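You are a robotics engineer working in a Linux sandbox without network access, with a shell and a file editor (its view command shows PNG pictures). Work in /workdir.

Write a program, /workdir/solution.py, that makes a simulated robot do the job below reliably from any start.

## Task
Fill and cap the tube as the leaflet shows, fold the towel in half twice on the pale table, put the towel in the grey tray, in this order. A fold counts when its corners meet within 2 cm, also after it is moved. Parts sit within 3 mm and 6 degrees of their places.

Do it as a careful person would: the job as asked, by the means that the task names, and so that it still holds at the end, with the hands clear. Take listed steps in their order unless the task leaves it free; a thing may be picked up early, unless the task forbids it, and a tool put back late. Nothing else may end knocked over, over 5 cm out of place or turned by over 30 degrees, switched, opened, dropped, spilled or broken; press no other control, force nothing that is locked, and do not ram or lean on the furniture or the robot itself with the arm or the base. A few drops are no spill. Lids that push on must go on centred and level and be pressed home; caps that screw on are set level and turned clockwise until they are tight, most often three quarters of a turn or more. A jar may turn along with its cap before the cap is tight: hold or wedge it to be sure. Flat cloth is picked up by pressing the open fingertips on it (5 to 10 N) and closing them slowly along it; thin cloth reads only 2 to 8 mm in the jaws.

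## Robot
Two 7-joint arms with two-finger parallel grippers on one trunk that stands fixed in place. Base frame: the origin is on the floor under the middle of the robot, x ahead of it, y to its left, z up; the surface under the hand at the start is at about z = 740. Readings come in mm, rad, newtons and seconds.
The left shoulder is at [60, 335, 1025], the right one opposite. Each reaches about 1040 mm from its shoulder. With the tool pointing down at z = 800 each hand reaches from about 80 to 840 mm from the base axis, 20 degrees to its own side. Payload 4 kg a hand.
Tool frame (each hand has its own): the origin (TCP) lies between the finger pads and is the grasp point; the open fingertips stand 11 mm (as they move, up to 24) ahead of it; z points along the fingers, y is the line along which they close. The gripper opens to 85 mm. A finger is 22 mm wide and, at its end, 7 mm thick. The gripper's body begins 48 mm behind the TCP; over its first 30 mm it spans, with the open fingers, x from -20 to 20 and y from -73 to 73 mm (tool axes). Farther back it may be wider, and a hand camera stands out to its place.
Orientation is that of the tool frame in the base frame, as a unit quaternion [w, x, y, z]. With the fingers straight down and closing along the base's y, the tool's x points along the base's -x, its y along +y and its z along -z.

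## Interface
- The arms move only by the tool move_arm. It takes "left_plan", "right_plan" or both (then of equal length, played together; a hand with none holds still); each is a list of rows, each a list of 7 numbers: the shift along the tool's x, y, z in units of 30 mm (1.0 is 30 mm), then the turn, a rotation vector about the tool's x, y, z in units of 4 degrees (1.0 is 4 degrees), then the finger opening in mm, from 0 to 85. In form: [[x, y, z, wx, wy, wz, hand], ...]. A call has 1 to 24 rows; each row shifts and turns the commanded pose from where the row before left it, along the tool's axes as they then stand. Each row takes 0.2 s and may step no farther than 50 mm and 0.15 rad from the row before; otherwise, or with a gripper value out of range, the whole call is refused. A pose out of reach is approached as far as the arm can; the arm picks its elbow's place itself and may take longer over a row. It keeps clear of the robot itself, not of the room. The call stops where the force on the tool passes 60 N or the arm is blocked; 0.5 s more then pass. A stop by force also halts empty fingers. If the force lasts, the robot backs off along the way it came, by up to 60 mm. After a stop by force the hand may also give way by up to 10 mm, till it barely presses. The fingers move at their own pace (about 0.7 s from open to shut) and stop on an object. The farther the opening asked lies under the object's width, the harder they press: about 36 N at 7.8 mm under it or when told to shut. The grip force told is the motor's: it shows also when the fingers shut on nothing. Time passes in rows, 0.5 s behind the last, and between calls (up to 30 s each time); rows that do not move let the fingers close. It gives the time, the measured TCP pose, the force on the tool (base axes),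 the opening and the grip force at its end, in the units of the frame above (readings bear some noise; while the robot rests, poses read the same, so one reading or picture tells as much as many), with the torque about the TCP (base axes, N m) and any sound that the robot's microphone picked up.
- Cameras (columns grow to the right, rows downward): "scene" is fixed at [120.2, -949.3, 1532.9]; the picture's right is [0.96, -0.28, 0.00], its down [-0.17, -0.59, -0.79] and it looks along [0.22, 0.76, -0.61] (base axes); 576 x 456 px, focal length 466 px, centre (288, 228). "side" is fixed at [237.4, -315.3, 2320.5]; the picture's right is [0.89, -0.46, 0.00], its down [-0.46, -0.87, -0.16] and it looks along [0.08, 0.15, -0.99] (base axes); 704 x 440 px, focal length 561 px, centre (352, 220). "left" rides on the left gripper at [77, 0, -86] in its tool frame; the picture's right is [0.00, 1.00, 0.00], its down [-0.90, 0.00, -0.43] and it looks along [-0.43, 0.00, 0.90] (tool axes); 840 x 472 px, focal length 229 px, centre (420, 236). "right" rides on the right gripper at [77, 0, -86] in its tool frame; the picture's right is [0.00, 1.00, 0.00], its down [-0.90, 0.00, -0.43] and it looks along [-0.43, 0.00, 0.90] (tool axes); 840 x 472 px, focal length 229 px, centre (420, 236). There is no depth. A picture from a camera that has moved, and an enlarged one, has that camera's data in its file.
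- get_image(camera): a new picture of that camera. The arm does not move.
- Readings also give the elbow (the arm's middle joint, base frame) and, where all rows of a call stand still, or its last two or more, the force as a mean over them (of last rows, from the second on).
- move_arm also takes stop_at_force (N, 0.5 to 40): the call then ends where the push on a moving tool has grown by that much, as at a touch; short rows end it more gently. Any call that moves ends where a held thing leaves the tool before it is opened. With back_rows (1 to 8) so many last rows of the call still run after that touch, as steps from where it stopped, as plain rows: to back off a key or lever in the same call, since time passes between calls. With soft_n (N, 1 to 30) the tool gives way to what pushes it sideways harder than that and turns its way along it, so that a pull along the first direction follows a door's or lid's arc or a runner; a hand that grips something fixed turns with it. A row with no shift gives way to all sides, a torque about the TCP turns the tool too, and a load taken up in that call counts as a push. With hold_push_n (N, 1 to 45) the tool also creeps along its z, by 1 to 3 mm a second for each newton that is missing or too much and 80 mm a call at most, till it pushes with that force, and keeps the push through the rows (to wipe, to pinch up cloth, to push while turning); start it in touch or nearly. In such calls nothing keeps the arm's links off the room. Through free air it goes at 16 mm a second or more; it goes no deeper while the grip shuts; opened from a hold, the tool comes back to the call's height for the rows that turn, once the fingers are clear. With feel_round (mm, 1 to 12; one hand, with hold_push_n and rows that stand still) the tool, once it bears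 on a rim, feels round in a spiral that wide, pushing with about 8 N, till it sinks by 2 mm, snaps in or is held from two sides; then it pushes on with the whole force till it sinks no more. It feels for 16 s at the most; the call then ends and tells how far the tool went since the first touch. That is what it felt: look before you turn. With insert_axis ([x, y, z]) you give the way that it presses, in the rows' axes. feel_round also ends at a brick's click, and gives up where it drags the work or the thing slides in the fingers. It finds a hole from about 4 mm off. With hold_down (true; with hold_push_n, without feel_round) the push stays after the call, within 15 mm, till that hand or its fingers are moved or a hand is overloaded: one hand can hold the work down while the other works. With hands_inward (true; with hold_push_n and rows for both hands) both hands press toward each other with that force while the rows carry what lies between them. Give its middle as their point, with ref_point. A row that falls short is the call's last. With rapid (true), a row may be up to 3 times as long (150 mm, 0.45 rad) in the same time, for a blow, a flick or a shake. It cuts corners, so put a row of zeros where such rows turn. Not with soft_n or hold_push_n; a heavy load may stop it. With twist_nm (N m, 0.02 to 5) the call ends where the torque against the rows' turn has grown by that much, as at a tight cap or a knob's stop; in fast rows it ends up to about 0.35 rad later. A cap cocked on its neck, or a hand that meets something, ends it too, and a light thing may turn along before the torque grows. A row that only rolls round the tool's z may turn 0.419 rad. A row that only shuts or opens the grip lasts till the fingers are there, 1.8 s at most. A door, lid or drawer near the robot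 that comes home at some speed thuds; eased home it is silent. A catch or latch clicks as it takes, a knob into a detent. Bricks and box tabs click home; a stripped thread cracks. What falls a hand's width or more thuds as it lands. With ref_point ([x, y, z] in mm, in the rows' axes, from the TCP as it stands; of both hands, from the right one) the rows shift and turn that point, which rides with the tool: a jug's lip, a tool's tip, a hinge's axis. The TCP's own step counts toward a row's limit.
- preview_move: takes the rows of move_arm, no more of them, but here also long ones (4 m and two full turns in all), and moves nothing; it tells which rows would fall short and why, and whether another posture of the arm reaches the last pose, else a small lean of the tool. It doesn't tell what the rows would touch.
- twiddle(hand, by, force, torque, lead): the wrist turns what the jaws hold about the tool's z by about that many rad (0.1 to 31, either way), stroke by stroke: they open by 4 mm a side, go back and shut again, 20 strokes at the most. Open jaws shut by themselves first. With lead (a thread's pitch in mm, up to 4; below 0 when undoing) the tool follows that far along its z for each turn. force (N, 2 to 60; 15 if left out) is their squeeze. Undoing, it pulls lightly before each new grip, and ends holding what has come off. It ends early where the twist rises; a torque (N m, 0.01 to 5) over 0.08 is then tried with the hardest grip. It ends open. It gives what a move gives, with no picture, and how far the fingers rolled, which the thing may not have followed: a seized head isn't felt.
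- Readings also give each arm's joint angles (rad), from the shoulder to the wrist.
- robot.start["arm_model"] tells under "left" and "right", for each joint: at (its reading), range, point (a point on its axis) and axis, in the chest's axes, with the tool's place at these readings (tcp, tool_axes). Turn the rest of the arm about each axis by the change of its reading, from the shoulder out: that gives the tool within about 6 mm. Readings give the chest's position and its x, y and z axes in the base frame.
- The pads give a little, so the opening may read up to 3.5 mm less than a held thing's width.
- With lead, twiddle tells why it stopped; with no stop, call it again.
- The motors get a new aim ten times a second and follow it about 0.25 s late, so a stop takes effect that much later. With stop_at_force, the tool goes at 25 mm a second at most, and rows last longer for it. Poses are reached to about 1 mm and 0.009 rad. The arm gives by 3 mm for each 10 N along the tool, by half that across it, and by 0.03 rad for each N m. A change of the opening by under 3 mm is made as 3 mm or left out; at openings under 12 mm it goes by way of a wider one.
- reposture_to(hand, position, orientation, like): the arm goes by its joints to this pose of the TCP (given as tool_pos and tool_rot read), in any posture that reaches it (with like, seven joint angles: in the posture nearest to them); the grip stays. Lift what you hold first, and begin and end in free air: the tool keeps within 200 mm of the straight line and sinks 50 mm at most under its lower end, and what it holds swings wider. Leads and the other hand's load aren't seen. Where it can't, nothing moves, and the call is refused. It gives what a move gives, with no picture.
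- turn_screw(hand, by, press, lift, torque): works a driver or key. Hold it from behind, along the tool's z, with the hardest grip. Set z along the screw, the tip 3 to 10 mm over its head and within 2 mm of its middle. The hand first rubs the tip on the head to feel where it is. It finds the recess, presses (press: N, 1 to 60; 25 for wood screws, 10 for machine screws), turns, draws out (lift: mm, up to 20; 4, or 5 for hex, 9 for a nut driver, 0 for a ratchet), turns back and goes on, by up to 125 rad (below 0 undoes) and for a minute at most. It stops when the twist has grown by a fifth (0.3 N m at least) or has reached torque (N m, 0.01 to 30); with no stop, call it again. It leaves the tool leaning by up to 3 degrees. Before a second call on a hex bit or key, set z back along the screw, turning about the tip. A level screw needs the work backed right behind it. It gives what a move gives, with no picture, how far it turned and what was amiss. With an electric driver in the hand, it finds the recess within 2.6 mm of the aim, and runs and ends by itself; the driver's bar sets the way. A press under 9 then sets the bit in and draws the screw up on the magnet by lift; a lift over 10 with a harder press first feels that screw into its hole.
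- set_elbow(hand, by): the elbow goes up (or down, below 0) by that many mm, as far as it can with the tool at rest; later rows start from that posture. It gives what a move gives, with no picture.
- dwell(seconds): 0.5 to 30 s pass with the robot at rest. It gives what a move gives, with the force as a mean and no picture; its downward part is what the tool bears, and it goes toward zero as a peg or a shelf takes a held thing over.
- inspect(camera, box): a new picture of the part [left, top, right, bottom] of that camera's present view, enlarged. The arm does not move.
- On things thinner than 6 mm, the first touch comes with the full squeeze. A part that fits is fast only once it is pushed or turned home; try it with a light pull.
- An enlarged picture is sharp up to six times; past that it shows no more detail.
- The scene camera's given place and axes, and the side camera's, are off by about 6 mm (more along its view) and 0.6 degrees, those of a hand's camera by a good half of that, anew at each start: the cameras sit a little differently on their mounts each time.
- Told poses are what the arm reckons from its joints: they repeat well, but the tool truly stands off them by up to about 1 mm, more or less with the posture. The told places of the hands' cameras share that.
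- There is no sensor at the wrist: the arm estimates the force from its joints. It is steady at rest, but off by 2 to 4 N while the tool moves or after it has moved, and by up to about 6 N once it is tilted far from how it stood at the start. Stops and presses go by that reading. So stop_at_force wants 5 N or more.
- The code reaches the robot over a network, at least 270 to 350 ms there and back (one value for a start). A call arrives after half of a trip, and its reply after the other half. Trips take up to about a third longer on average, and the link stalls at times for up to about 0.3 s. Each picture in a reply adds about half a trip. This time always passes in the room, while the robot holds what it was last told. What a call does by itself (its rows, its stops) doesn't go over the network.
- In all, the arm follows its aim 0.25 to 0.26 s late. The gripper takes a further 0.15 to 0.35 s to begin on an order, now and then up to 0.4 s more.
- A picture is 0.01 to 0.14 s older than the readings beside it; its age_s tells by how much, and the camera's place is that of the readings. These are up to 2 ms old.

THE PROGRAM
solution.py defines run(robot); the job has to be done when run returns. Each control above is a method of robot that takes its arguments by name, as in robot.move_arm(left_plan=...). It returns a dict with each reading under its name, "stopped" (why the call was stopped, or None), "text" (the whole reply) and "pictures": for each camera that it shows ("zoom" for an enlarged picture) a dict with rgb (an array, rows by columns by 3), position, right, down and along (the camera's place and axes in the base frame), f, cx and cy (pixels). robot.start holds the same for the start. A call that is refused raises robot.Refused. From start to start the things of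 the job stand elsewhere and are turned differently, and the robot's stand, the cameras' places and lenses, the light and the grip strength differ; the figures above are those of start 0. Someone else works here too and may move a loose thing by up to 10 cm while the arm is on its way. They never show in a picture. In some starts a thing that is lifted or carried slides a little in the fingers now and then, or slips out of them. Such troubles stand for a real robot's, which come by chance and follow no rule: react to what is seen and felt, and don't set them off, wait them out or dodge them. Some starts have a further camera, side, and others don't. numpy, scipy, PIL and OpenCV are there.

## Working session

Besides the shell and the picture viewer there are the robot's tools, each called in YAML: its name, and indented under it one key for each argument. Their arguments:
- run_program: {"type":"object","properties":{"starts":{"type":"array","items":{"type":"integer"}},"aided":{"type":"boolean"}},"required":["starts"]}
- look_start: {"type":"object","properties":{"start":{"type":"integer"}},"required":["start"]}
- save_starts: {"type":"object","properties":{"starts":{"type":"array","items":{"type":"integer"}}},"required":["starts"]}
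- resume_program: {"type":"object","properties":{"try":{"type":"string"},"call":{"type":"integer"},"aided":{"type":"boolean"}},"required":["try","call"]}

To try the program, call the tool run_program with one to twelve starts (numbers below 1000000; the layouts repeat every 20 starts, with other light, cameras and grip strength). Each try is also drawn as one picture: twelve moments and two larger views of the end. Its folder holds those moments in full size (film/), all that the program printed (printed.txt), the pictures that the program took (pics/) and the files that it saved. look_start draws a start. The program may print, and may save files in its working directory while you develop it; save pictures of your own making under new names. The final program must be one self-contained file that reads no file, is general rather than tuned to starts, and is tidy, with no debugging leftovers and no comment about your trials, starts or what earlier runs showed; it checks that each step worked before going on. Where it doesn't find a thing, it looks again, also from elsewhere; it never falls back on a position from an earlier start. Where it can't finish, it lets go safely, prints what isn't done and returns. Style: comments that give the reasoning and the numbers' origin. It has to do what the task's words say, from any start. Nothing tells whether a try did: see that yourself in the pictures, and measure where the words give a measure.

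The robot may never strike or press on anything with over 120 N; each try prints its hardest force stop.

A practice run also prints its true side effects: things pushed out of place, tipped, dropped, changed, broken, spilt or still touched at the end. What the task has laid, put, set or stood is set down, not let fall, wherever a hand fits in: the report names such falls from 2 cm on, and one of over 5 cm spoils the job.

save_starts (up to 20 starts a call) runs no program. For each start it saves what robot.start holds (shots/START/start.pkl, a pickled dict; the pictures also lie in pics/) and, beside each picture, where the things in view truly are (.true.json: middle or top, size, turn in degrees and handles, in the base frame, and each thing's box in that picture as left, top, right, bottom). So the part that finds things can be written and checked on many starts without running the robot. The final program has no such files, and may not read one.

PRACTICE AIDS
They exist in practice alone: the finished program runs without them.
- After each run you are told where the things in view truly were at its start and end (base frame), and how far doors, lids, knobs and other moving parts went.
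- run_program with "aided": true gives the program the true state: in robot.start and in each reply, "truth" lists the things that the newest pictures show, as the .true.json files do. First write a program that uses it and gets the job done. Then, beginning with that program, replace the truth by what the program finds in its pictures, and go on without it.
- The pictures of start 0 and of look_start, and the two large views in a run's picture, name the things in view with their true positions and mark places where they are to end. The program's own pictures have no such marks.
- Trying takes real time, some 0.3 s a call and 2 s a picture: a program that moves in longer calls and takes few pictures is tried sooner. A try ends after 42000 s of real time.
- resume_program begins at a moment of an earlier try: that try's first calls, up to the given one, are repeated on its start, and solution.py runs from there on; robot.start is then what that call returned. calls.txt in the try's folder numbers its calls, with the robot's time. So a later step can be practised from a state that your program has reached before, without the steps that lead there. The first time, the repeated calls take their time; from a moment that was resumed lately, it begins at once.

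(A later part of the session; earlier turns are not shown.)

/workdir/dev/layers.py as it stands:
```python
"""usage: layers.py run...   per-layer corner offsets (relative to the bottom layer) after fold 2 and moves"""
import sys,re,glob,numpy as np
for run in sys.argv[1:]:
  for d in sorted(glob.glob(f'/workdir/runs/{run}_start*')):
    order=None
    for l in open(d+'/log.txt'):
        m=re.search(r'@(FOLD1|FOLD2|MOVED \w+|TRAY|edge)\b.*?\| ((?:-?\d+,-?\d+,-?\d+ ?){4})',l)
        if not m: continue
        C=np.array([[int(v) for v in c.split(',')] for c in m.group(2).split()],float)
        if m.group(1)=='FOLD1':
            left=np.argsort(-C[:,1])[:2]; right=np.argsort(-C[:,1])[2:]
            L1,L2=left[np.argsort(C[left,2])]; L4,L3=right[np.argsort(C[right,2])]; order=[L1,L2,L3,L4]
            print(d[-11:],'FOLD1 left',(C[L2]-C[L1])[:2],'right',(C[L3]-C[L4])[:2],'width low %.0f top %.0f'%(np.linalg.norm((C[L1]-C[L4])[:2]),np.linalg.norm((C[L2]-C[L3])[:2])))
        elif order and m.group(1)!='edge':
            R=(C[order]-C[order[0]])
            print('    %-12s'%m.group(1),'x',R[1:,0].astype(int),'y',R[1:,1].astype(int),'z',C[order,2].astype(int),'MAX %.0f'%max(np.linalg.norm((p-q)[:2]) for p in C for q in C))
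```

run_program:
  starts: [121,122,123,125,127,129,130,131,132,134,137,139]
  aided: true

```text
start 121: the program ran to its end; ended at 474 s after 196 calls; force stops 0; side effects: court towel is still touched; picture: runs/044_start121/film.png
truly, at the start (base frame, mm): clear tube middle [470.0, 105.0, 835.0], turned -22.0 degrees; practice shuttle middle [287.0, 327.0, 790.0], turned -119.0 degrees; practice shuttle middle [401.0, 281.0, 790.0], turned 83.0 degrees; practice shuttle middle [497.0, 331.0, 787.0], turned -146.0 degrees; practice shuttle middle [388.0, 180.0, 790.0], turned 83.0 degrees; pull cap middle [285.0, 192.0, 761.0], turned 83.0 degrees; towel middle [370.0, -163.0, 762.0], its own corners [[273.0, -147.0, 744.0], [350.0, -103.0, 744.0], [354.0, -79.0, 764.0], [448.0, -313.0, 751.0]], 27% lying open; pale table top [615.0, -125.0, 740.0], turned -90.0 degrees; grey tray top [384.0, -503.0, 744.0], turned 90.0 degrees; shuttle board middle [394.0, 230.0, 746.0], turned -97.0 degrees
truly, at the end (base frame, mm): clear tube middle [480.0, 169.0, 837.0], turned -22.0 degrees; practice shuttle middle [287.0, 327.0, 790.0], turned -119.0 degrees; practice shuttle middle [401.0, 281.0, 790.0], turned 83.0 degrees; practice shuttle middle [497.0, 331.0, 787.0], turned -146.0 degrees; practice shuttle middle [388.0, 180.0, 790.0], turned 83.0 degrees; pull cap middle [285.0, 192.0, 761.0], turned 83.0 degrees; towel middle [385.0, -498.0, 935.0], its own corners [[366.0, -437.0, 1020.0], [364.0, -433.0, 1028.0], [374.0, -447.0, 1038.0], [357.0, -446.0, 1005.0]], 7% lying open; pale table top [615.0, -125.0, 740.0], turned -90.0 degrees; grey tray top [384.0, -503.0, 744.0], turned 90.0 degrees; grey tray middle [384.0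, -503.0, 755.0], turned -90.0 degrees; shuttle board middle [394.0, 230.0, 746.0], turned -97.0 degrees; red t-shirt middle [667.0, -694.0, 772.0], its own corners (two of the hem, then the upper outer ends) [[746.0, -689.0, 741.0], [674.0, -698.0, 741.0], [618.0, -596.0, 741.0], [722.0, -771.0, 741.0]], the middle of its top edge [584.0, -672.0, 745.0], 21% lying open
EXC SystemError('time limit')

start 122: the program ran to its end; ended at 341 s after 154 calls; force stops 0; side effects: none; picture: runs/044_start122/film.png
truly, at the start (base frame, mm): clear tube middle [493.0, 159.0, 837.0], turned -95.0 degrees; practice shuttle middle [299.0, 277.0, 790.0], turned 85.0 degrees; practice shuttle middle [392.0, 299.0, 790.0], turned 143.0 degrees; practice shuttle middle [498.0, 261.0, 790.0], turned 85.0 degrees; practice shuttle middle [390.0, 167.0, 790.0], turned 85.0 degrees; pull cap middle [293.0, 115.0, 759.0], turned -92.0 degrees; towel middle [391.0, -144.0, 762.0], its own corners [[302.0, -143.0, 743.0], [372.0, -91.0, 744.0], [358.0, -55.0, 769.0], [507.0, -269.0, 758.0]], 26% lying open; pale table top [615.0, -125.0, 740.0], turned -90.0 degrees; grey tray top [400.0, -482.0, 744.0], turned 91.0 degrees; shuttle board middle [394.0, 217.0, 746.0], turned -95.0 degrees
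truly, at the end (base frame, mm): clear tube middle [493.0, 159.0, 837.0], turned -95.0 degrees; practice shuttle middle [299.0, 277.0, 790.0], turned 85.0 degrees; practice shuttle middle [392.0, 299.0, 790.0], turned 143.0 degrees; practice shuttle middle [498.0, 261.0, 790.0], turned 85.0 degrees; practice shuttle middle [390.0, 167.0, 790.0], turned 85.0 degrees; pull cap middle [293.0, 115.0, 759.0], turned -92.0 degrees; towel middle [398.0, -486.0, 756.0], its own corners [[291.0, -423.0, 752.0], [287.0, -421.0, 757.0], [292.0, -430.0, 770.0], [285.0, -431.0, 748.0]], 27% lying open; pale table top [615.0, -125.0, 740.0], turned -90.0 degrees; grey tray top [400.0, -482.0, 744.0], turned 91.0 degrees; grey tray middle [400.0, -482.0, 755.0], turned -89.0 degrees; shuttle board middle [394.0, 217.0, 746.0], turned -95.0 degrees

start 123: the program ran to its end; ended at 472 s after 197 calls; force stops 0; side effects: none; picture: runs/044_start123/film.png
truly, at the start (base frame, mm): clear tube middle [545.0, 127.0, 837.0], turned -50.0 degrees; practice shuttle middle [357.0, 282.0, 790.0], turned 83.0 degrees; practice shuttle middle [486.0, 328.0, 787.0], turned -88.0 degrees; practice shuttle middle [556.0, 256.0, 790.0], turned 83.0 degrees; practice shuttle middle [443.0, 168.0, 790.0], turned 83.0 degrees; pull cap middle [340.0, 181.0, 761.0], turned 83.0 degrees; towel middle [452.0, -79.0, 762.0], its own corners [[365.0, -63.0, 743.0], [446.0, -25.0, 744.0], [437.0, 15.0, 770.0], [530.0, -229.0, 764.0]], 26% lying open; pale table top [665.0, -125.0, 740.0], turned -90.0 degrees; grey tray top [427.0, -510.0, 744.0], turned 88.0 degrees; shuttle board middle [450.0, 217.0, 746.0], turned -97.0 degrees
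truly, at the end (base frame, mm): clear tube middle [545.0, 127.0, 837.0], turned -50.0 degrees; practice shuttle middle [357.0, 282.0, 790.0], turned 83.0 degrees; practice shuttle middle [486.0, 328.0, 787.0], turned -88.0 degrees; practice shuttle middle [556.0, 256.0, 790.0], turned 83.0 degrees; practice shuttle middle [443.0, 168.0, 790.0], turned 83.0 degrees; pull cap middle [340.0, 181.0, 761.0], turned 83.0 degrees; towel middle [424.0, -512.0, 756.0], its own corners [[314.0, -460.0, 747.0], [319.0, -453.0, 768.0], [320.0, -438.0, 758.0], [309.0, -457.0, 753.0]], 27% lying open; pale table top [665.0, -125.0, 740.0], turned -90.0 degrees; grey tray top [427.0, -510.0, 744.0], turned 88.0 degrees; grey tray middle [427.0, -510.0, 755.0], turned -92.0 degrees; shuttle board middle [450.0, 217.0, 746.0], turned -97.0 degrees; red t-shirt middle [717.0, -694.0, 772.0], its own corners (two of the hem, then the upper outer ends) [[796.0, -689.0, 741.0], [724.0, -698.0, 741.0], [668.0, -596.0, 741.0], [772.0, -771.0, 741.0]], the middle of its top edge [634.0, -672.0, 745.0], 21% lying open
EXC SystemError('time limit')

start 125: the program ran to its end; ended at 310 s after 144 calls; force stops 0; side effects: none; picture: runs/044_start125/film.png
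truly, at the start (base frame, mm): clear tube middle [523.0, 196.0, 837.0], turned -106.0 degrees; practice shuttle middle [350.0, 375.0, 790.0], turned -2.0 degrees; practice shuttle middle [462.0, 328.0, 790.0], turned -123.0 degrees; practice shuttle middle [556.0, 314.0, 790.0], turned 68.0 degrees; practice shuttle middle [423.0, 225.0, 790.0], turned 74.0 degrees; pull cap middle [323.0, 253.0, 761.0], turned 74.0 degrees; towel middle [419.0, -36.0, 762.0], its own corners [[333.0, -17.0, 743.0], [412.0, 19.0, 744.0], [398.0, 51.0, 772.0], [492.0, -189.0, 754.0]], 26% lying open; pale table top [665.0, -75.0, 740.0], turned -90.0 degrees; grey tray top [440.0, -438.0, 744.0], turned 97.0 degrees; shuttle board middle [437.0, 273.0, 746.0], turned -106.0 degrees
truly, at the end (base frame, mm): clear tube middle [523.0, 196.0, 837.0], turned -106.0 degrees; practice shuttle middle [350.0, 375.0, 790.0], turned -2.0 degrees; practice shuttle middle [462.0, 328.0, 790.0], turned -123.0 degrees; practice shuttle middle [556.0, 314.0, 790.0], turned 68.0 degrees; practice shuttle middle [423.0, 225.0, 790.0], turned 74.0 degrees; pull cap middle [323.0, 253.0, 761.0], turned 74.0 degrees; towel middle [440.0, -437.0, 756.0], its own corners [[325.0, -386.0, 761.0], [321.0, -387.0, 752.0], [322.0, -395.0, 747.0], [328.0, -396.0, 770.0]], 27% lying open; pale table top [665.0, -75.0, 740.0], turned -90.0 degrees; grey tray top [440.0, -438.0, 744.0], turned 97.0 degrees; grey tray middle [440.0, -438.0, 755.0], turned -83.0 degrees; shuttle board middle [437.0, 273.0, 746.0], turned -106.0 degrees

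start 127: the program ran to its end; ended at 472 s after 197 calls; force stops 0; side effects: court towel is still touched; picture: runs/044_start127/film.png
truly, at the start (base frame, mm): clear tube middle [546.0, 216.0, 837.0], turned -94.0 degrees; practice shuttle middle [338.0, 304.0, 790.0], turned 64.0 degrees; practice shuttle middle [450.0, 326.0, 790.0], turned 86.0 degrees; practice shuttle middle [567.0, 379.0, 787.0], turned -90.0 degrees; practice shuttle middle [443.0, 224.0, 790.0], turned 86.0 degrees; pull cap middle [340.0, 172.0, 760.0], turned 28.0 degrees; towel middle [477.0, -116.0, 760.0], its own corners [[382.0, -133.0, 743.0], [436.0, -62.0, 743.0], [434.0, -35.0, 759.0], [619.0, -211.0, 752.0]], 27% lying open; pale table top [665.0, -75.0, 740.0], turned -90.0 degrees; grey tray top [473.0, -445.0, 744.0], turned 91.0 degrees; shuttle board middle [446.0, 274.0, 746.0], turned -94.0 degrees
truly, at the end (base frame, mm): clear tube middle [546.0, 216.0, 837.0], turned -94.0 degrees; practice shuttle middle [338.0, 304.0, 790.0], turned 64.0 degrees; practice shuttle middle [450.0, 326.0, 790.0], turned 86.0 degrees; practice shuttle middle [567.0, 379.0, 787.0], turned -90.0 degrees; practice shuttle middle [443.0, 224.0, 790.0], turned 86.0 degrees; pull cap middle [340.0, 172.0, 760.0], turned 28.0 degrees; towel middle [414.0, -299.0, 788.0], its own corners [[474.0, -82.0, 745.0], [423.0, -112.0, 749.0], [391.0, -388.0, 933.0], [433.0, -456.0, 747.0]], 32% lying open; pale table top [665.0, -75.0, 740.0], turned -90.0 degrees; grey tray top [473.0, -445.0, 744.0], turned 91.0 degrees; grey tray middle [473.0, -445.0, 755.0], turned -89.0 degrees; shuttle board middle [446.0, 274.0, 746.0], turned -94.0 degrees; tube leaflet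 middle [798.0, -35.0, 873.0], turned -91.0 degrees; red t-shirt middle [717.0, -644.0, 772.0], its own corners (two of the hem, then the upper outer ends) [[796.0, -639.0, 741.0], [724.0, -648.0, 741.0], [668.0, -546.0, 741.0], [772.0, -721.0, 741.0]], the middle of its top edge [633.0, -622.0, 745.0], 21% lying open
Folding the towel anew: the towel does not lie folded edge on edge.
EXC SystemError('time limit')

start 129: the program ran to its end; ended at 470 s after 187 calls; force stops 0; side effects: court towel is still touched; picture: runs/044_start129/film.png
truly, at the start (base frame, mm): clear tube middle [529.0, 202.0, 837.0], turned -103.0 degrees; practice shuttle middle [352.0, 346.0, 790.0], turned 77.0 degrees; practice shuttle middle [450.0, 325.0, 790.0], turned 77.0 degrees; practice shuttle middle [547.0, 334.0, 790.0], turned -145.0 degrees; practice shuttle middle [428.0, 180.0, 790.0], turned 64.0 degrees; pull cap middle [326.0, 248.0, 761.0], turned 77.0 degrees; towel middle [472.0, -61.0, 761.0], its own corners [[376.0, -45.0, 743.0], [455.0, -1.0, 743.0], [454.0, 26.0, 757.0], [566.0, -194.0, 747.0]], 27% lying open; pale table top [665.0, -75.0, 740.0], turned -90.0 degrees; grey tray top [475.0, -448.0, 744.0], turned 90.0 degrees; shuttle board middle [439.0, 274.0, 746.0], turned -103.0 degrees; tube leaflet middle [763.0, -56.0, 873.0], turned -99.0 degrees
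truly, at the end (base frame, mm): clear tube middle [529.0, 202.0, 837.0], turned -103.0 degrees; practice shuttle middle [352.0, 346.0, 790.0], turned 77.0 degrees; practice shuttle middle [450.0, 325.0, 790.0], turned 77.0 degrees; practice shuttle middle [547.0, 334.0, 790.0], turned -145.0 degrees; practice shuttle middle [428.0, 180.0, 790.0], turned 64.0 degrees; pull cap middle [326.0, 248.0, 761.0], turned 77.0 degrees; towel middle [397.0, -280.0, 827.0], its own corners [[403.0, -111.0, 752.0], [363.0, -119.0, 743.0], [403.0, -365.0, 844.0], [442.0, -368.0, 956.0]], 32% lying open; pale table top [665.0, -75.0, 740.0], turned -90.0 degrees; grey tray top [475.0, -448.0, 744.0], turned 90.0 degrees; grey tray middle [475.0, -448.0, 755.0], turned -90.0 degrees; tube leaflet middle [763.0, -56.0, 873.0], turned -99.0 degrees; shuttle board middle [439.0, 274.0, 746.0], turned -103.0 degrees
EXC SystemError('time limit')

start 130: the program ran to its end; ended at 472 s after 196 calls; force stops 0; side effects: court towel is still touched; picture: runs/044_start130/film.png
truly, at the start (base frame, mm): clear tube middle [473.0, 146.0, 837.0], turned -113.0 degrees; practice shuttle middle [278.0, 357.0, 787.0], turned 65.0 degrees; practice shuttle middle [373.0, 329.0, 790.0], turned 47.0 degrees; practice shuttle middle [475.0, 265.0, 790.0], turned 39.0 degrees; practice shuttle middle [373.0, 187.0, 790.0], turned 88.0 degrees; pull cap middle [266.0, 150.0, 761.0], turned -140.0 degrees; towel middle [412.0, -82.0, 761.0], its own corners [[319.0, -77.0, 743.0], [394.0, -23.0, 743.0], [404.0, 4.0, 743.0], [520.0, -212.0, 748.0]], 27% lying open; pale table top [615.0, -125.0, 740.0], turned -90.0 degrees; grey tray top [387.0, -510.0, 744.0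], turned 80.0 degrees; shuttle board middle [375.0, 237.0, 746.0], turned -92.0 degrees
truly, at the end (base frame, mm): clear tube middle [473.0, 146.0, 837.0], turned -113.0 degrees; practice shuttle middle [278.0, 357.0, 787.0], turned 65.0 degrees; practice shuttle middle [373.0, 329.0, 790.0], turned 47.0 degrees; practice shuttle middle [475.0, 265.0, 790.0], turned 39.0 degrees; practice shuttle middle [373.0, 187.0, 790.0], turned 88.0 degrees; pull cap middle [266.0, 150.0, 761.0], turned -140.0 degrees; towel middle [427.0, -325.0, 808.0], its own corners [[400.0, -151.0, 745.0], [475.0, -142.0, 743.0], [395.0, -395.0, 973.0], [361.0, -438.0, 750.0]], 27% lying open; pale table top [615.0, -125.0, 740.0], turned -90.0 degrees; grey tray top [387.0, -510.0, 744.0], turned 80.0 degrees; grey tray middle [387.0, -510.0, 755.0], turned -100.0 degrees; shuttle board middle [375.0, 237.0, 746.0], turned -92.0 degrees
Folding the towel anew: the towel does not lie folded edge on edge.
EXC SystemError('time limit')

start 131: the program ran to its end; ended at 321 s after 143 calls; force stops 0; side effects: none; picture: runs/044_start131/film.png
truly, at the start (base frame, mm): clear tube middle [514.0, 175.0, 837.0], turned -79.0 degrees; practice shuttle middle [273.0, 261.0, 790.0], turned 64.0 degrees; practice shuttle middle [371.0, 309.0, 788.0], turned 31.0 degrees; practice shuttle middle [485.0, 302.0, 790.0], turned 1.0 degrees; practice shuttle middle [429.0, 130.0, 790.0], turned -94.0 degrees; pull cap middle [313.0, 125.0, 761.0], turned 101.0 degrees; towel middle [435.0, -179.0, 761.0], its own corners [[340.0, -178.0, 743.0], [409.0, -121.0, 744.0], [402.0, -96.0, 759.0], [559.0, -293.0, 748.0]], 27% lying open; pale table top [615.0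, -125.0, 740.0], turned -90.0 degrees; grey tray top [398.0, -515.0, 744.0], turned 88.0 degrees; tube leaflet middle [698.0, -207.0, 873.0], turned -90.0 degrees; shuttle board middle [403.0, 203.0, 746.0], turned -79.0 degrees; grey tray middle [398.0, -515.0, 755.0], turned -92.0 degrees
truly, at the end (base frame, mm): clear tube middle [514.0, 175.0, 837.0], turned -79.0 degrees; practice shuttle middle [273.0, 261.0, 790.0], turned 64.0 degrees; practice shuttle middle [371.0, 309.0, 788.0], turned 31.0 degrees; practice shuttle middle [485.0, 302.0, 790.0], turned 1.0 degrees; practice shuttle middle [429.0, 130.0, 790.0], turned -94.0 degrees; pull cap middle [313.0, 125.0, 761.0], turned 101.0 degrees; towel middle [395.0, -516.0, 756.0], its own corners [[288.0, -446.0, 757.0], [288.0, -451.0, 750.0], [282.0, -458.0, 747.0], [290.0, -461.0, 767.0]], 27% lying open; pale table top [615.0, -125.0, 740.0], turned -90.0 degrees; grey tray top [398.0, -515.0, 744.0], turned 88.0 degrees; grey tray middle [398.0, -515.0, 755.0], turned -92.0 degrees; shuttle board middle [403.0, 203.0, 746.0], turned -79.0 degrees; red t-shirt middle [667.0, -694.0, 772.0], its own corners (two of the hem, then the upper outer ends) [[746.0, -689.0, 741.0], [674.0, -698.0, 741.0], [618.0, -596.0, 741.0], [722.0, -771.0, 741.0]], the middle of its top edge [584.0, -672.0, 745.0], 21% lying open

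start 132: the program ran to its end; ended at 471 s after 191 calls; force stops 0; side effects: court towel is still touched; picture: runs/044_start132/film.png
truly, at the start (base frame, mm): clear tube middle [497.0, 153.0, 837.0], turned -76.0 degrees; practice shuttle middle [300.0, 273.0, 790.0], turned 90.0 degrees; practice shuttle middle [400.0, 274.0, 790.0], turned 90.0 degrees; practice shuttle middle [488.0, 336.0, 787.0], turned -53.0 degrees; practice shuttle middle [401.0, 172.0, 790.0], turned 90.0 degrees; pull cap middle [304.0, 153.0, 761.0], turned 102.0 degrees; towel middle [332.0, -115.0, 761.0], its own corners [[241.0, -95.0, 743.0], [325.0, -60.0, 744.0], [322.0, -26.0, 777.0], [414.0, -272.0, 755.0]], 27% lying open; pale table top [615.0, -125.0, 740.0], turned -90.0 degrees; grey tray top [390.0, -526.0, 744.0], turned 88.0 degrees; shuttle board middle [400.0, 222.0, 746.0], turned -90.0 degrees; tube leaflet middle [731.0, -89.0, 873.0], turned -98.0 degrees
truly, at the end (base frame, mm): clear tube middle [497.0, 153.0, 837.0], turned -76.0 degrees; practice shuttle middle [300.0, 273.0, 790.0], turned 90.0 degrees; practice shuttle middle [400.0, 274.0, 790.0], turned 90.0 degrees; practice shuttle middle [488.0, 336.0, 787.0], turned -53.0 degrees; practice shuttle middle [401.0, 172.0, 790.0], turned 90.0 degrees; pull cap middle [304.0, 153.0, 761.0], turned 102.0 degrees; towel middle [427.0, -279.0, 763.0], its own corners [[435.0, -336.0, 743.0], [397.0, -128.0, 802.0], [419.0, -383.0, 743.0], [458.0, -348.0, 764.0]], 25% lying open; pale table top [615.0, -125.0, 740.0], turned -90.0 degrees; grey tray top [390.0, -526.0, 744.0], turned 88.0 degrees; tube leaflet middle [731.0, -89.0, 873.0], turned -98.0 degrees; shuttle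 board middle [400.0, 222.0, 746.0], turned -90.0 degrees; grey tray middle [390.0, -526.0, 755.0], turned -92.0 degrees
EXC SystemError('time limit')

start 134: the program ran to its end; ended at 354 s after 161 calls; force stops 0; side effects: none; picture: runs/044_start134/film.png
truly, at the start (base frame, mm): clear tube middle [449.0, 117.0, 835.0], turned 77.0 degrees; practice shuttle middle [269.0, 289.0, 790.0], turned 89.0 degrees; practice shuttle middle [356.0, 329.0, 790.0], turned 60.0 degrees; practice shuttle middle [465.0, 318.0, 790.0], turned -156.0 degrees; practice shuttle middle [359.0, 235.0, 790.0], turned -160.0 degrees; pull cap middle [264.0, 187.0, 761.0], turned 89.0 degrees; towel middle [480.0, -132.0, 762.0], its own corners [[391.0, -133.0, 743.0], [465.0, -79.0, 743.0], [443.0, -48.0, 774.0], [597.0, -256.0, 751.0]], 25% lying open; pale table top [615.0, -125.0, 740.0], turned -90.0 degrees; grey tray top [387.0, -486.0, 744.0], turned 90.0 degrees; shuttle board middle [368.0, 235.0, 746.0], turned -91.0 degrees; tube leaflet middle [684.0, -75.0, 873.0], turned -79.0 degrees; grey tray middle [387.0, -486.0, 755.0], turned -90.0 degrees
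truly, at the end (base frame, mm): clear tube middle [450.0, 183.0, 837.0], turned 77.0 degrees; practice shuttle middle [269.0, 289.0, 790.0], turned 89.0 degrees; practice shuttle middle [356.0, 329.0, 790.0], turned 60.0 degrees; practice shuttle middle [465.0, 318.0, 790.0], turned -156.0 degrees; practice shuttle middle [359.0, 235.0, 790.0], turned -160.0 degrees; pull cap middle [264.0, 187.0, 761.0], turned 89.0 degrees; towel middle [382.0, -493.0, 756.0], its own corners [[273.0, -435.0, 752.0], [275.0, -420.0, 754.0], [276.0, -437.0, 765.0], [269.0, -439.0, 747.0]], 29% lying open; pale table top [615.0, -125.0, 740.0], turned -90.0 degrees; grey tray top [387.0, -486.0, 744.0], turned 90.0 degrees; grey tray middle [387.0, -486.0, 755.0], turned -90.0 degrees; shuttle board middle [368.0, 235.0, 746.0], turned -91.0 degrees

start 137: the program ran to its end; ended at 472 s after 202 calls; force stops 0; side effects: court towel is still touched; picture: runs/044_start137/film.png
truly, at the start (base frame, mm): clear tube middle [552.0, 242.0, 837.0], turned -93.0 degrees; practice shuttle middle [364.0, 363.0, 790.0], turned 137.0 degrees; practice shuttle middle [453.0, 349.0, 790.0], turned 87.0 degrees; practice shuttle middle [552.0, 385.0, 790.0], turned -152.0 degrees; practice shuttle middle [448.0, 247.0, 790.0], turned 87.0 degrees; pull cap middle [339.0, 235.0, 761.0], turned -32.0 degrees; towel middle [488.0, -25.0, 762.0], its own corners [[391.0, -44.0, 743.0], [440.0, 29.0, 743.0], [443.0, 53.0, 753.0], [626.0, -115.0, 750.0]], 27% lying open; pale table top [665.0, -25.0, 740.0], turned -90.0 degrees; grey tray top [451.0, -383.0, 744.0], turned 96.0 degrees; shuttle board middle [450.0, 297.0, 746.0], turned -93.0 degrees; grey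 tray middle [451.0, -383.0, 755.0], turned -84.0 degrees
truly, at the end (base frame, mm): clear tube middle [552.0, 242.0, 837.0], turned -93.0 degrees; practice shuttle middle [364.0, 363.0, 790.0], turned 137.0 degrees; practice shuttle middle [453.0, 349.0, 790.0], turned 87.0 degrees; practice shuttle middle [552.0, 385.0, 790.0], turned -152.0 degrees; practice shuttle middle [448.0, 247.0, 790.0], turned 87.0 degrees; pull cap middle [339.0, 235.0, 761.0], turned -32.0 degrees; towel middle [401.0, -315.0, 824.0], its own corners [[365.0, -362.0, 890.0], [391.0, -363.0, 884.0], [404.0, -103.0, 743.0], [373.0, -179.0, 743.0]], 31% lying open; pale table top [665.0, -25.0, 740.0], turned -90.0 degrees; grey tray top [451.0, -383.0, 744.0], turned 96.0 degrees; grey tray middle [451.0, -383.0, 755.0], turned -84.0 degrees; shuttle board middle [450.0, 297.0, 746.0], turned -93.0 degrees; tube leaflet middle [817.0, 51.0, 873.0], turned -90.0 degrees; red t-shirt middle [717.0, -594.0, 772.0], its own corners (two of the hem, then the upper outer ends) [[796.0, -589.0, 741.0], [724.0, -598.0, 741.0], [668.0, -496.0, 741.0], [772.0, -671.0, 741.0]], the middle of its top edge [633.0, -572.0, 745.0], 21% lying open
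Folding the towel anew: the corners lie 21 mm apart.
EXC SystemError('time limit')

start 139: the program ran to its end; ended at 307 s after 142 calls; force stops 0; side effects: none; picture: runs/044_start139/film.png
truly, at the start (base frame, mm): clear tube middle [474.0, 179.0, 837.0], turned -95.0 degrees; practice shuttle middle [279.0, 297.0, 790.0], turned 85.0 degrees; practice shuttle middle [378.0, 289.0, 790.0], turned 85.0 degrees; practice shuttle middle [502.0, 339.0, 788.0], turned -151.0 degrees; practice shuttle middle [375.0, 143.0, 790.0], turned 97.0 degrees; pull cap middle [267.0, 195.0, 761.0], turned 85.0 degrees; towel middle [444.0, -107.0, 761.0], its own corners [[354.0, -103.0, 743.0], [428.0, -49.0, 743.0], [429.0, -19.0, 756.0], [560.0, -228.0, 745.0]], 27% lying open; pale table top [615.0, -125.0, 740.0], turned -90.0 degrees; grey tray top [392.0, -485.0, 744.0], turned 75.0 degrees; shuttle board middle [374.0, 237.0, 746.0], turned -95.0 degrees
truly, at the end (base frame, mm): clear tube middle [474.0, 179.0, 837.0], turned -95.0 degrees; practice shuttle middle [279.0, 297.0, 790.0], turned 85.0 degrees; practice shuttle middle [378.0, 289.0, 790.0], turned 85.0 degrees; practice shuttle middle [502.0, 339.0, 788.0], turned -151.0 degrees; practice shuttle middle [375.0, 143.0, 790.0], turned 97.0 degrees; pull cap middle [267.0, 195.0, 761.0], turned 85.0 degrees; towel middle [386.0, -486.0, 756.0], its own corners [[294.0, -400.0, 753.0], [301.0, -393.0, 755.0], [295.0, -407.0, 767.0], [288.0, -404.0, 747.0]], 27% lying open; pale table top [615.0, -125.0, 740.0], turned -90.0 degrees; grey tray top [392.0, -485.0, 744.0], turned 75.0 degrees; grey tray middle [392.0, -485.0, 755.0], turned -105.0 degrees; shuttle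 board middle [374.0, 237.0, 746.0], turned -95.0 degrees
```

```bash
cd /workdir && python dev/fold2tab.py 044; python dev/layers.py 044; grep -h -E "PLUMB|would meet|leant|SHORT|GAP|AMISS|amiss|EXC|Trace" runs/044_*/log.txt | cut -c1-220
```

```text
044_start121     11     5     0     0     9   -45    30     0     7     7     5    12    -7    57    38    19    30    23    19
044_start122     13     8     0     0     1   -39    29     0     7    12     8    10    -2    49    37    12    25    25    13
044_start123     10     6     0     0     0   -32    30     0     6    12     6    25    10    57    42    15    25    22    25
044_start125     12     8     0    -3    -2   -32    28     0     6     7     9     9     1    41    33     8    20    27    10
044_start127     11     6     0     0     3   -33    35     0     6    12     5    26     5    59    38    21    32    22    26
044_start130     11     1     1     0     1   -37    31     0     7    14     2    21     4    58    41    17    28    24    21
044_start131      9     3     0     0     5   -42    31    -1     6    12     3    11    -5    53    37    16    25    24    16
044_start134     11     6     0     0     7   -38    31     0     6    12     5    20     3    58    41    17    28    22    20
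044_start137      6     4     0     0     3   -37    32    -2     6    11     4    22     3    58    39    19    25    26    22
044_start139     13     3     0     0     2   -38    28     0     7    12     5    13     0    50    37    13    26    22    14
                  r     l   sl0   sl1   sl2  T-L1   L3z   L4z    wl    wr    L2    L3    L4  L3-T  L4-T L3-L4   sum   L4z   MAX
44_start121 FOLD1 left [4. 5.] right [-4. 11.] width low 277 top 271
    FOLD2        x [ 2 -1  2] y [ 5 12 -7] z [ 0  5 10 23] MAX 19
44_start122 FOLD1 left [5. 8.] right [-5. 13.] width low 276 top 271
    FOLD2        x [ 4 -2  3] y [ 8 10 -2] z [ 1  6 11 25] MAX 13
    MOVED laid   x [6 2 7] y [ 8 10  1] z [ 5  9 14 27] MAX 10
    TRAY         x [6 2 7] y [ 8 10  1] z [ 5  9 14 27] MAX 10
44_start123 FOLD1 left [-3.  6.] right [-2. 10.] width low 276 top 272
    FOLD2        x [-2 -3  0] y [ 6 25 10] z [ 0  5 10 22] MAX 25
    MOVED laid   x [-5  6  5] y [ 3 22  7] z [ 4 10 15 25] MAX 23
    TRAY         x [-5  6  5] y [ 3 22  7] z [ 4 10 15 25] MAX 23
44_start125 FOLD1 left [4. 8.] right [-3. 12.] width low 272 top 268
    FOLD2        x [ 3 -2  4] y [9 9 1] z [ 0  5 13 27] MAX 10
    MOVED laid   x [-1  3  6] y [ 8  9 -1] z [ 4  9 18 27] MAX 11
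    TRAY         x [-1  3  6] y [ 8  9 -1] z [ 4  9 18 27] MAX 11
44_start127 FOLD1 left [-3.  6.] right [-3. 11.] width low 275 top 270
    FOLD2        x [-3 -2  0] y [ 5 26  5] z [ 0  5  5 22] MAX 26
44_start130 FOLD1 left [-2.  1.] right [ 0. 11.] width low 276 top 265
    FOLD2        x [-2  2 -1] y [ 2 21  4] z [ 0  6  6 24] MAX 21
    MOVED laid   x [-2  7  5] y [ 4 22  6] z [ 4 10 10 23] MAX 23
    TRAY         x [-2  7  4] y [ 4 22  5] z [ 4 10 10 23] MAX 23
44_start131 FOLD1 left [5. 3.] right [0. 9.] width low 276 top 270
    FOLD2        x [4 2 1] y [ 3 11 -5] z [ 0  5 10 24] MAX 16
    MOVED laid   x [6 6 8] y [ 7 12 -3] z [ 4  7 14 24] MAX 15
    TRAY         x [6 6 8] y [ 7 12 -3] z [ 4  7 14 24] MAX 15
44_start134 FOLD1 left [0. 6.] right [ 0. 11.] width low 276 top 271
    FOLD2        x [0 3 4] y [ 5 20  3] z [ 0  5  8 22] MAX 20
    MOVED laid   x [4 6 7] y [ 4 19  2] z [ 4  9 11 22] MAX 20
    TRAY         x [4 6 7] y [ 4 19  2] z [ 4  9 11 22] MAX 20
44_start137 FOLD1 left [0. 4.] right [-3.  6.] width low 275 top 273
    FOLD2        x [0 1 2] y [ 4 22  3] z [ 0  5  7 26] MAX 22
44_start139 FOLD1 left [4. 3.] right [ 3. 13.] width low 279 top 269
    FOLD2        x [2 5 2] y [ 5 13  0] z [ 0  5  9 22] MAX 14
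    MOVED laid   x [ 6 13  7] y [ 4 11 -3] z [ 4 10 12 24] MAX 17
    TRAY         x [ 6 13  7] y [ 4 11 -3] z [ 4 10 12 24] MAX 17
#122 t302 PLUMB right [0.37, 0.63, 0.0, 1.62, 0.0, 0.89, -0.47] [0.353, 0.621, -0.007, 1.628, -0.002, 0.894, -0.459] 4.2
#157 t384 PLUMB right [0.17, 0.59, 0.0, 1.7, 0.0, 0.84, -0.15] [0.136, 0.59, -0.04, 1.691, -0.103, 0.841, -0.077] 10.1
Traceback (most recent call last):
#63 t146 PLUMB right [0.36, 0.61, 0.0, 1.65, 0.0, 0.88, -0.43] [0.347, 0.607, 0.002, 1.655, 0.0, 0.878, -0.415] 3.4
#105 t232 PLUMB right [0.13, 0.57, 0.0, 1.76, 0.0, 0.82, -0.18] [0.073, 0.571, -0.065, 1.74, -0.094, 0.819, -0.108] 13.3
#117 t289 PLUMB right [0.27, 0.67, 0.0, 1.53, 0.0, 0.94, -0.16] [0.26, 0.667, 0.002, 1.536, 0.002, 0.939, -0.143] 3.4
#151 t364 PLUMB right [0.05, 0.58, 0.0, 1.74, 0.0, 0.82, -0.05] [-0.005, 0.578, -0.07, 1.728, -0.086, 0.834, 0.007] 14.9
Traceback (most recent call last):
#95 t207 PLUMB right [0.21, 0.61, 0.0, 1.68, 0.0, 0.85, -0.19] [0.154, 0.607, -0.063, 1.667, -0.091, 0.853, -0.126] 14.0
#124 t296 PLUMB right [0.25, 0.58, 0.0, 1.74, 0.0, 0.82, -0.29] [0.19, 0.581, -0.077, 1.721, -0.079, 0.819, -0.243] 15.8
#148 t348 @AMISS the towel does not lie folded edge on edge | 309,68,5 310,89,5 312,68,22 312,63,0
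Traceback (most recent call last):
Traceback (most recent call last):
#110 t259 PLUMB right [0.06, 0.57, 0.0, 1.76, 0.0, 0.81, -0.15] [0.009, 0.574, -0.066, 1.742, -0.087, 0.82, -0.086] 13.2
#156 t363 @AMISS the towel does not lie folded edge on edge | 277,-444,10 286,-426,10 283,-443,23 279,-448,4
Traceback (most recent call last):
#62 t146 PLUMB right [0.37, 0.68, 0.0, 1.52, 0.0, 0.94, -0.26] [0.349, 0.675, -0.01, 1.527, 0.01, 0.942, -0.248] 5.5
#94 t215 PLUMB right [0.16, 0.6, 0.0, 1.7, 0.0, 0.85, -0.14] [0.106, 0.599, -0.07, 1.684, -0.08, 0.852, -0.086] 14.2
Traceback (most recent call last):
#78 t166 PLUMB right [0.44, 0.56, 0.0, 1.76, 0.0, 0.82, -0.53] [0.431, 0.552, 0.007, 1.768, -0.003, 0.822, -0.517] 2.6
#111 t240 PLUMB right [0.21, 0.51, 0.0, 1.88, 0.0, 0.75, -0.2] [0.134, 0.511, -0.087, 1.859, -0.087, 0.761, -0.134] 16.1
#96 t223 PLUMB right [0.3, 0.61, 0.0, 1.68, 0.0, 0.85, -0.29] [0.244, 0.609, -0.068, 1.663, -0.082, 0.843, -0.232] 14.4
#124 t282 @AMISS the corners lie 21 mm apart | 312,98,7 311,80,5 311,76,0 313,79,26
Traceback (most recent call last):
#93 t200 PLUMB right [0.18, 0.57, 0.0, 1.75, 0.0, 0.82, -0.18] [0.129, 0.571, -0.063, 1.738, -0.091, 0.822, -0.124] 13.1
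```

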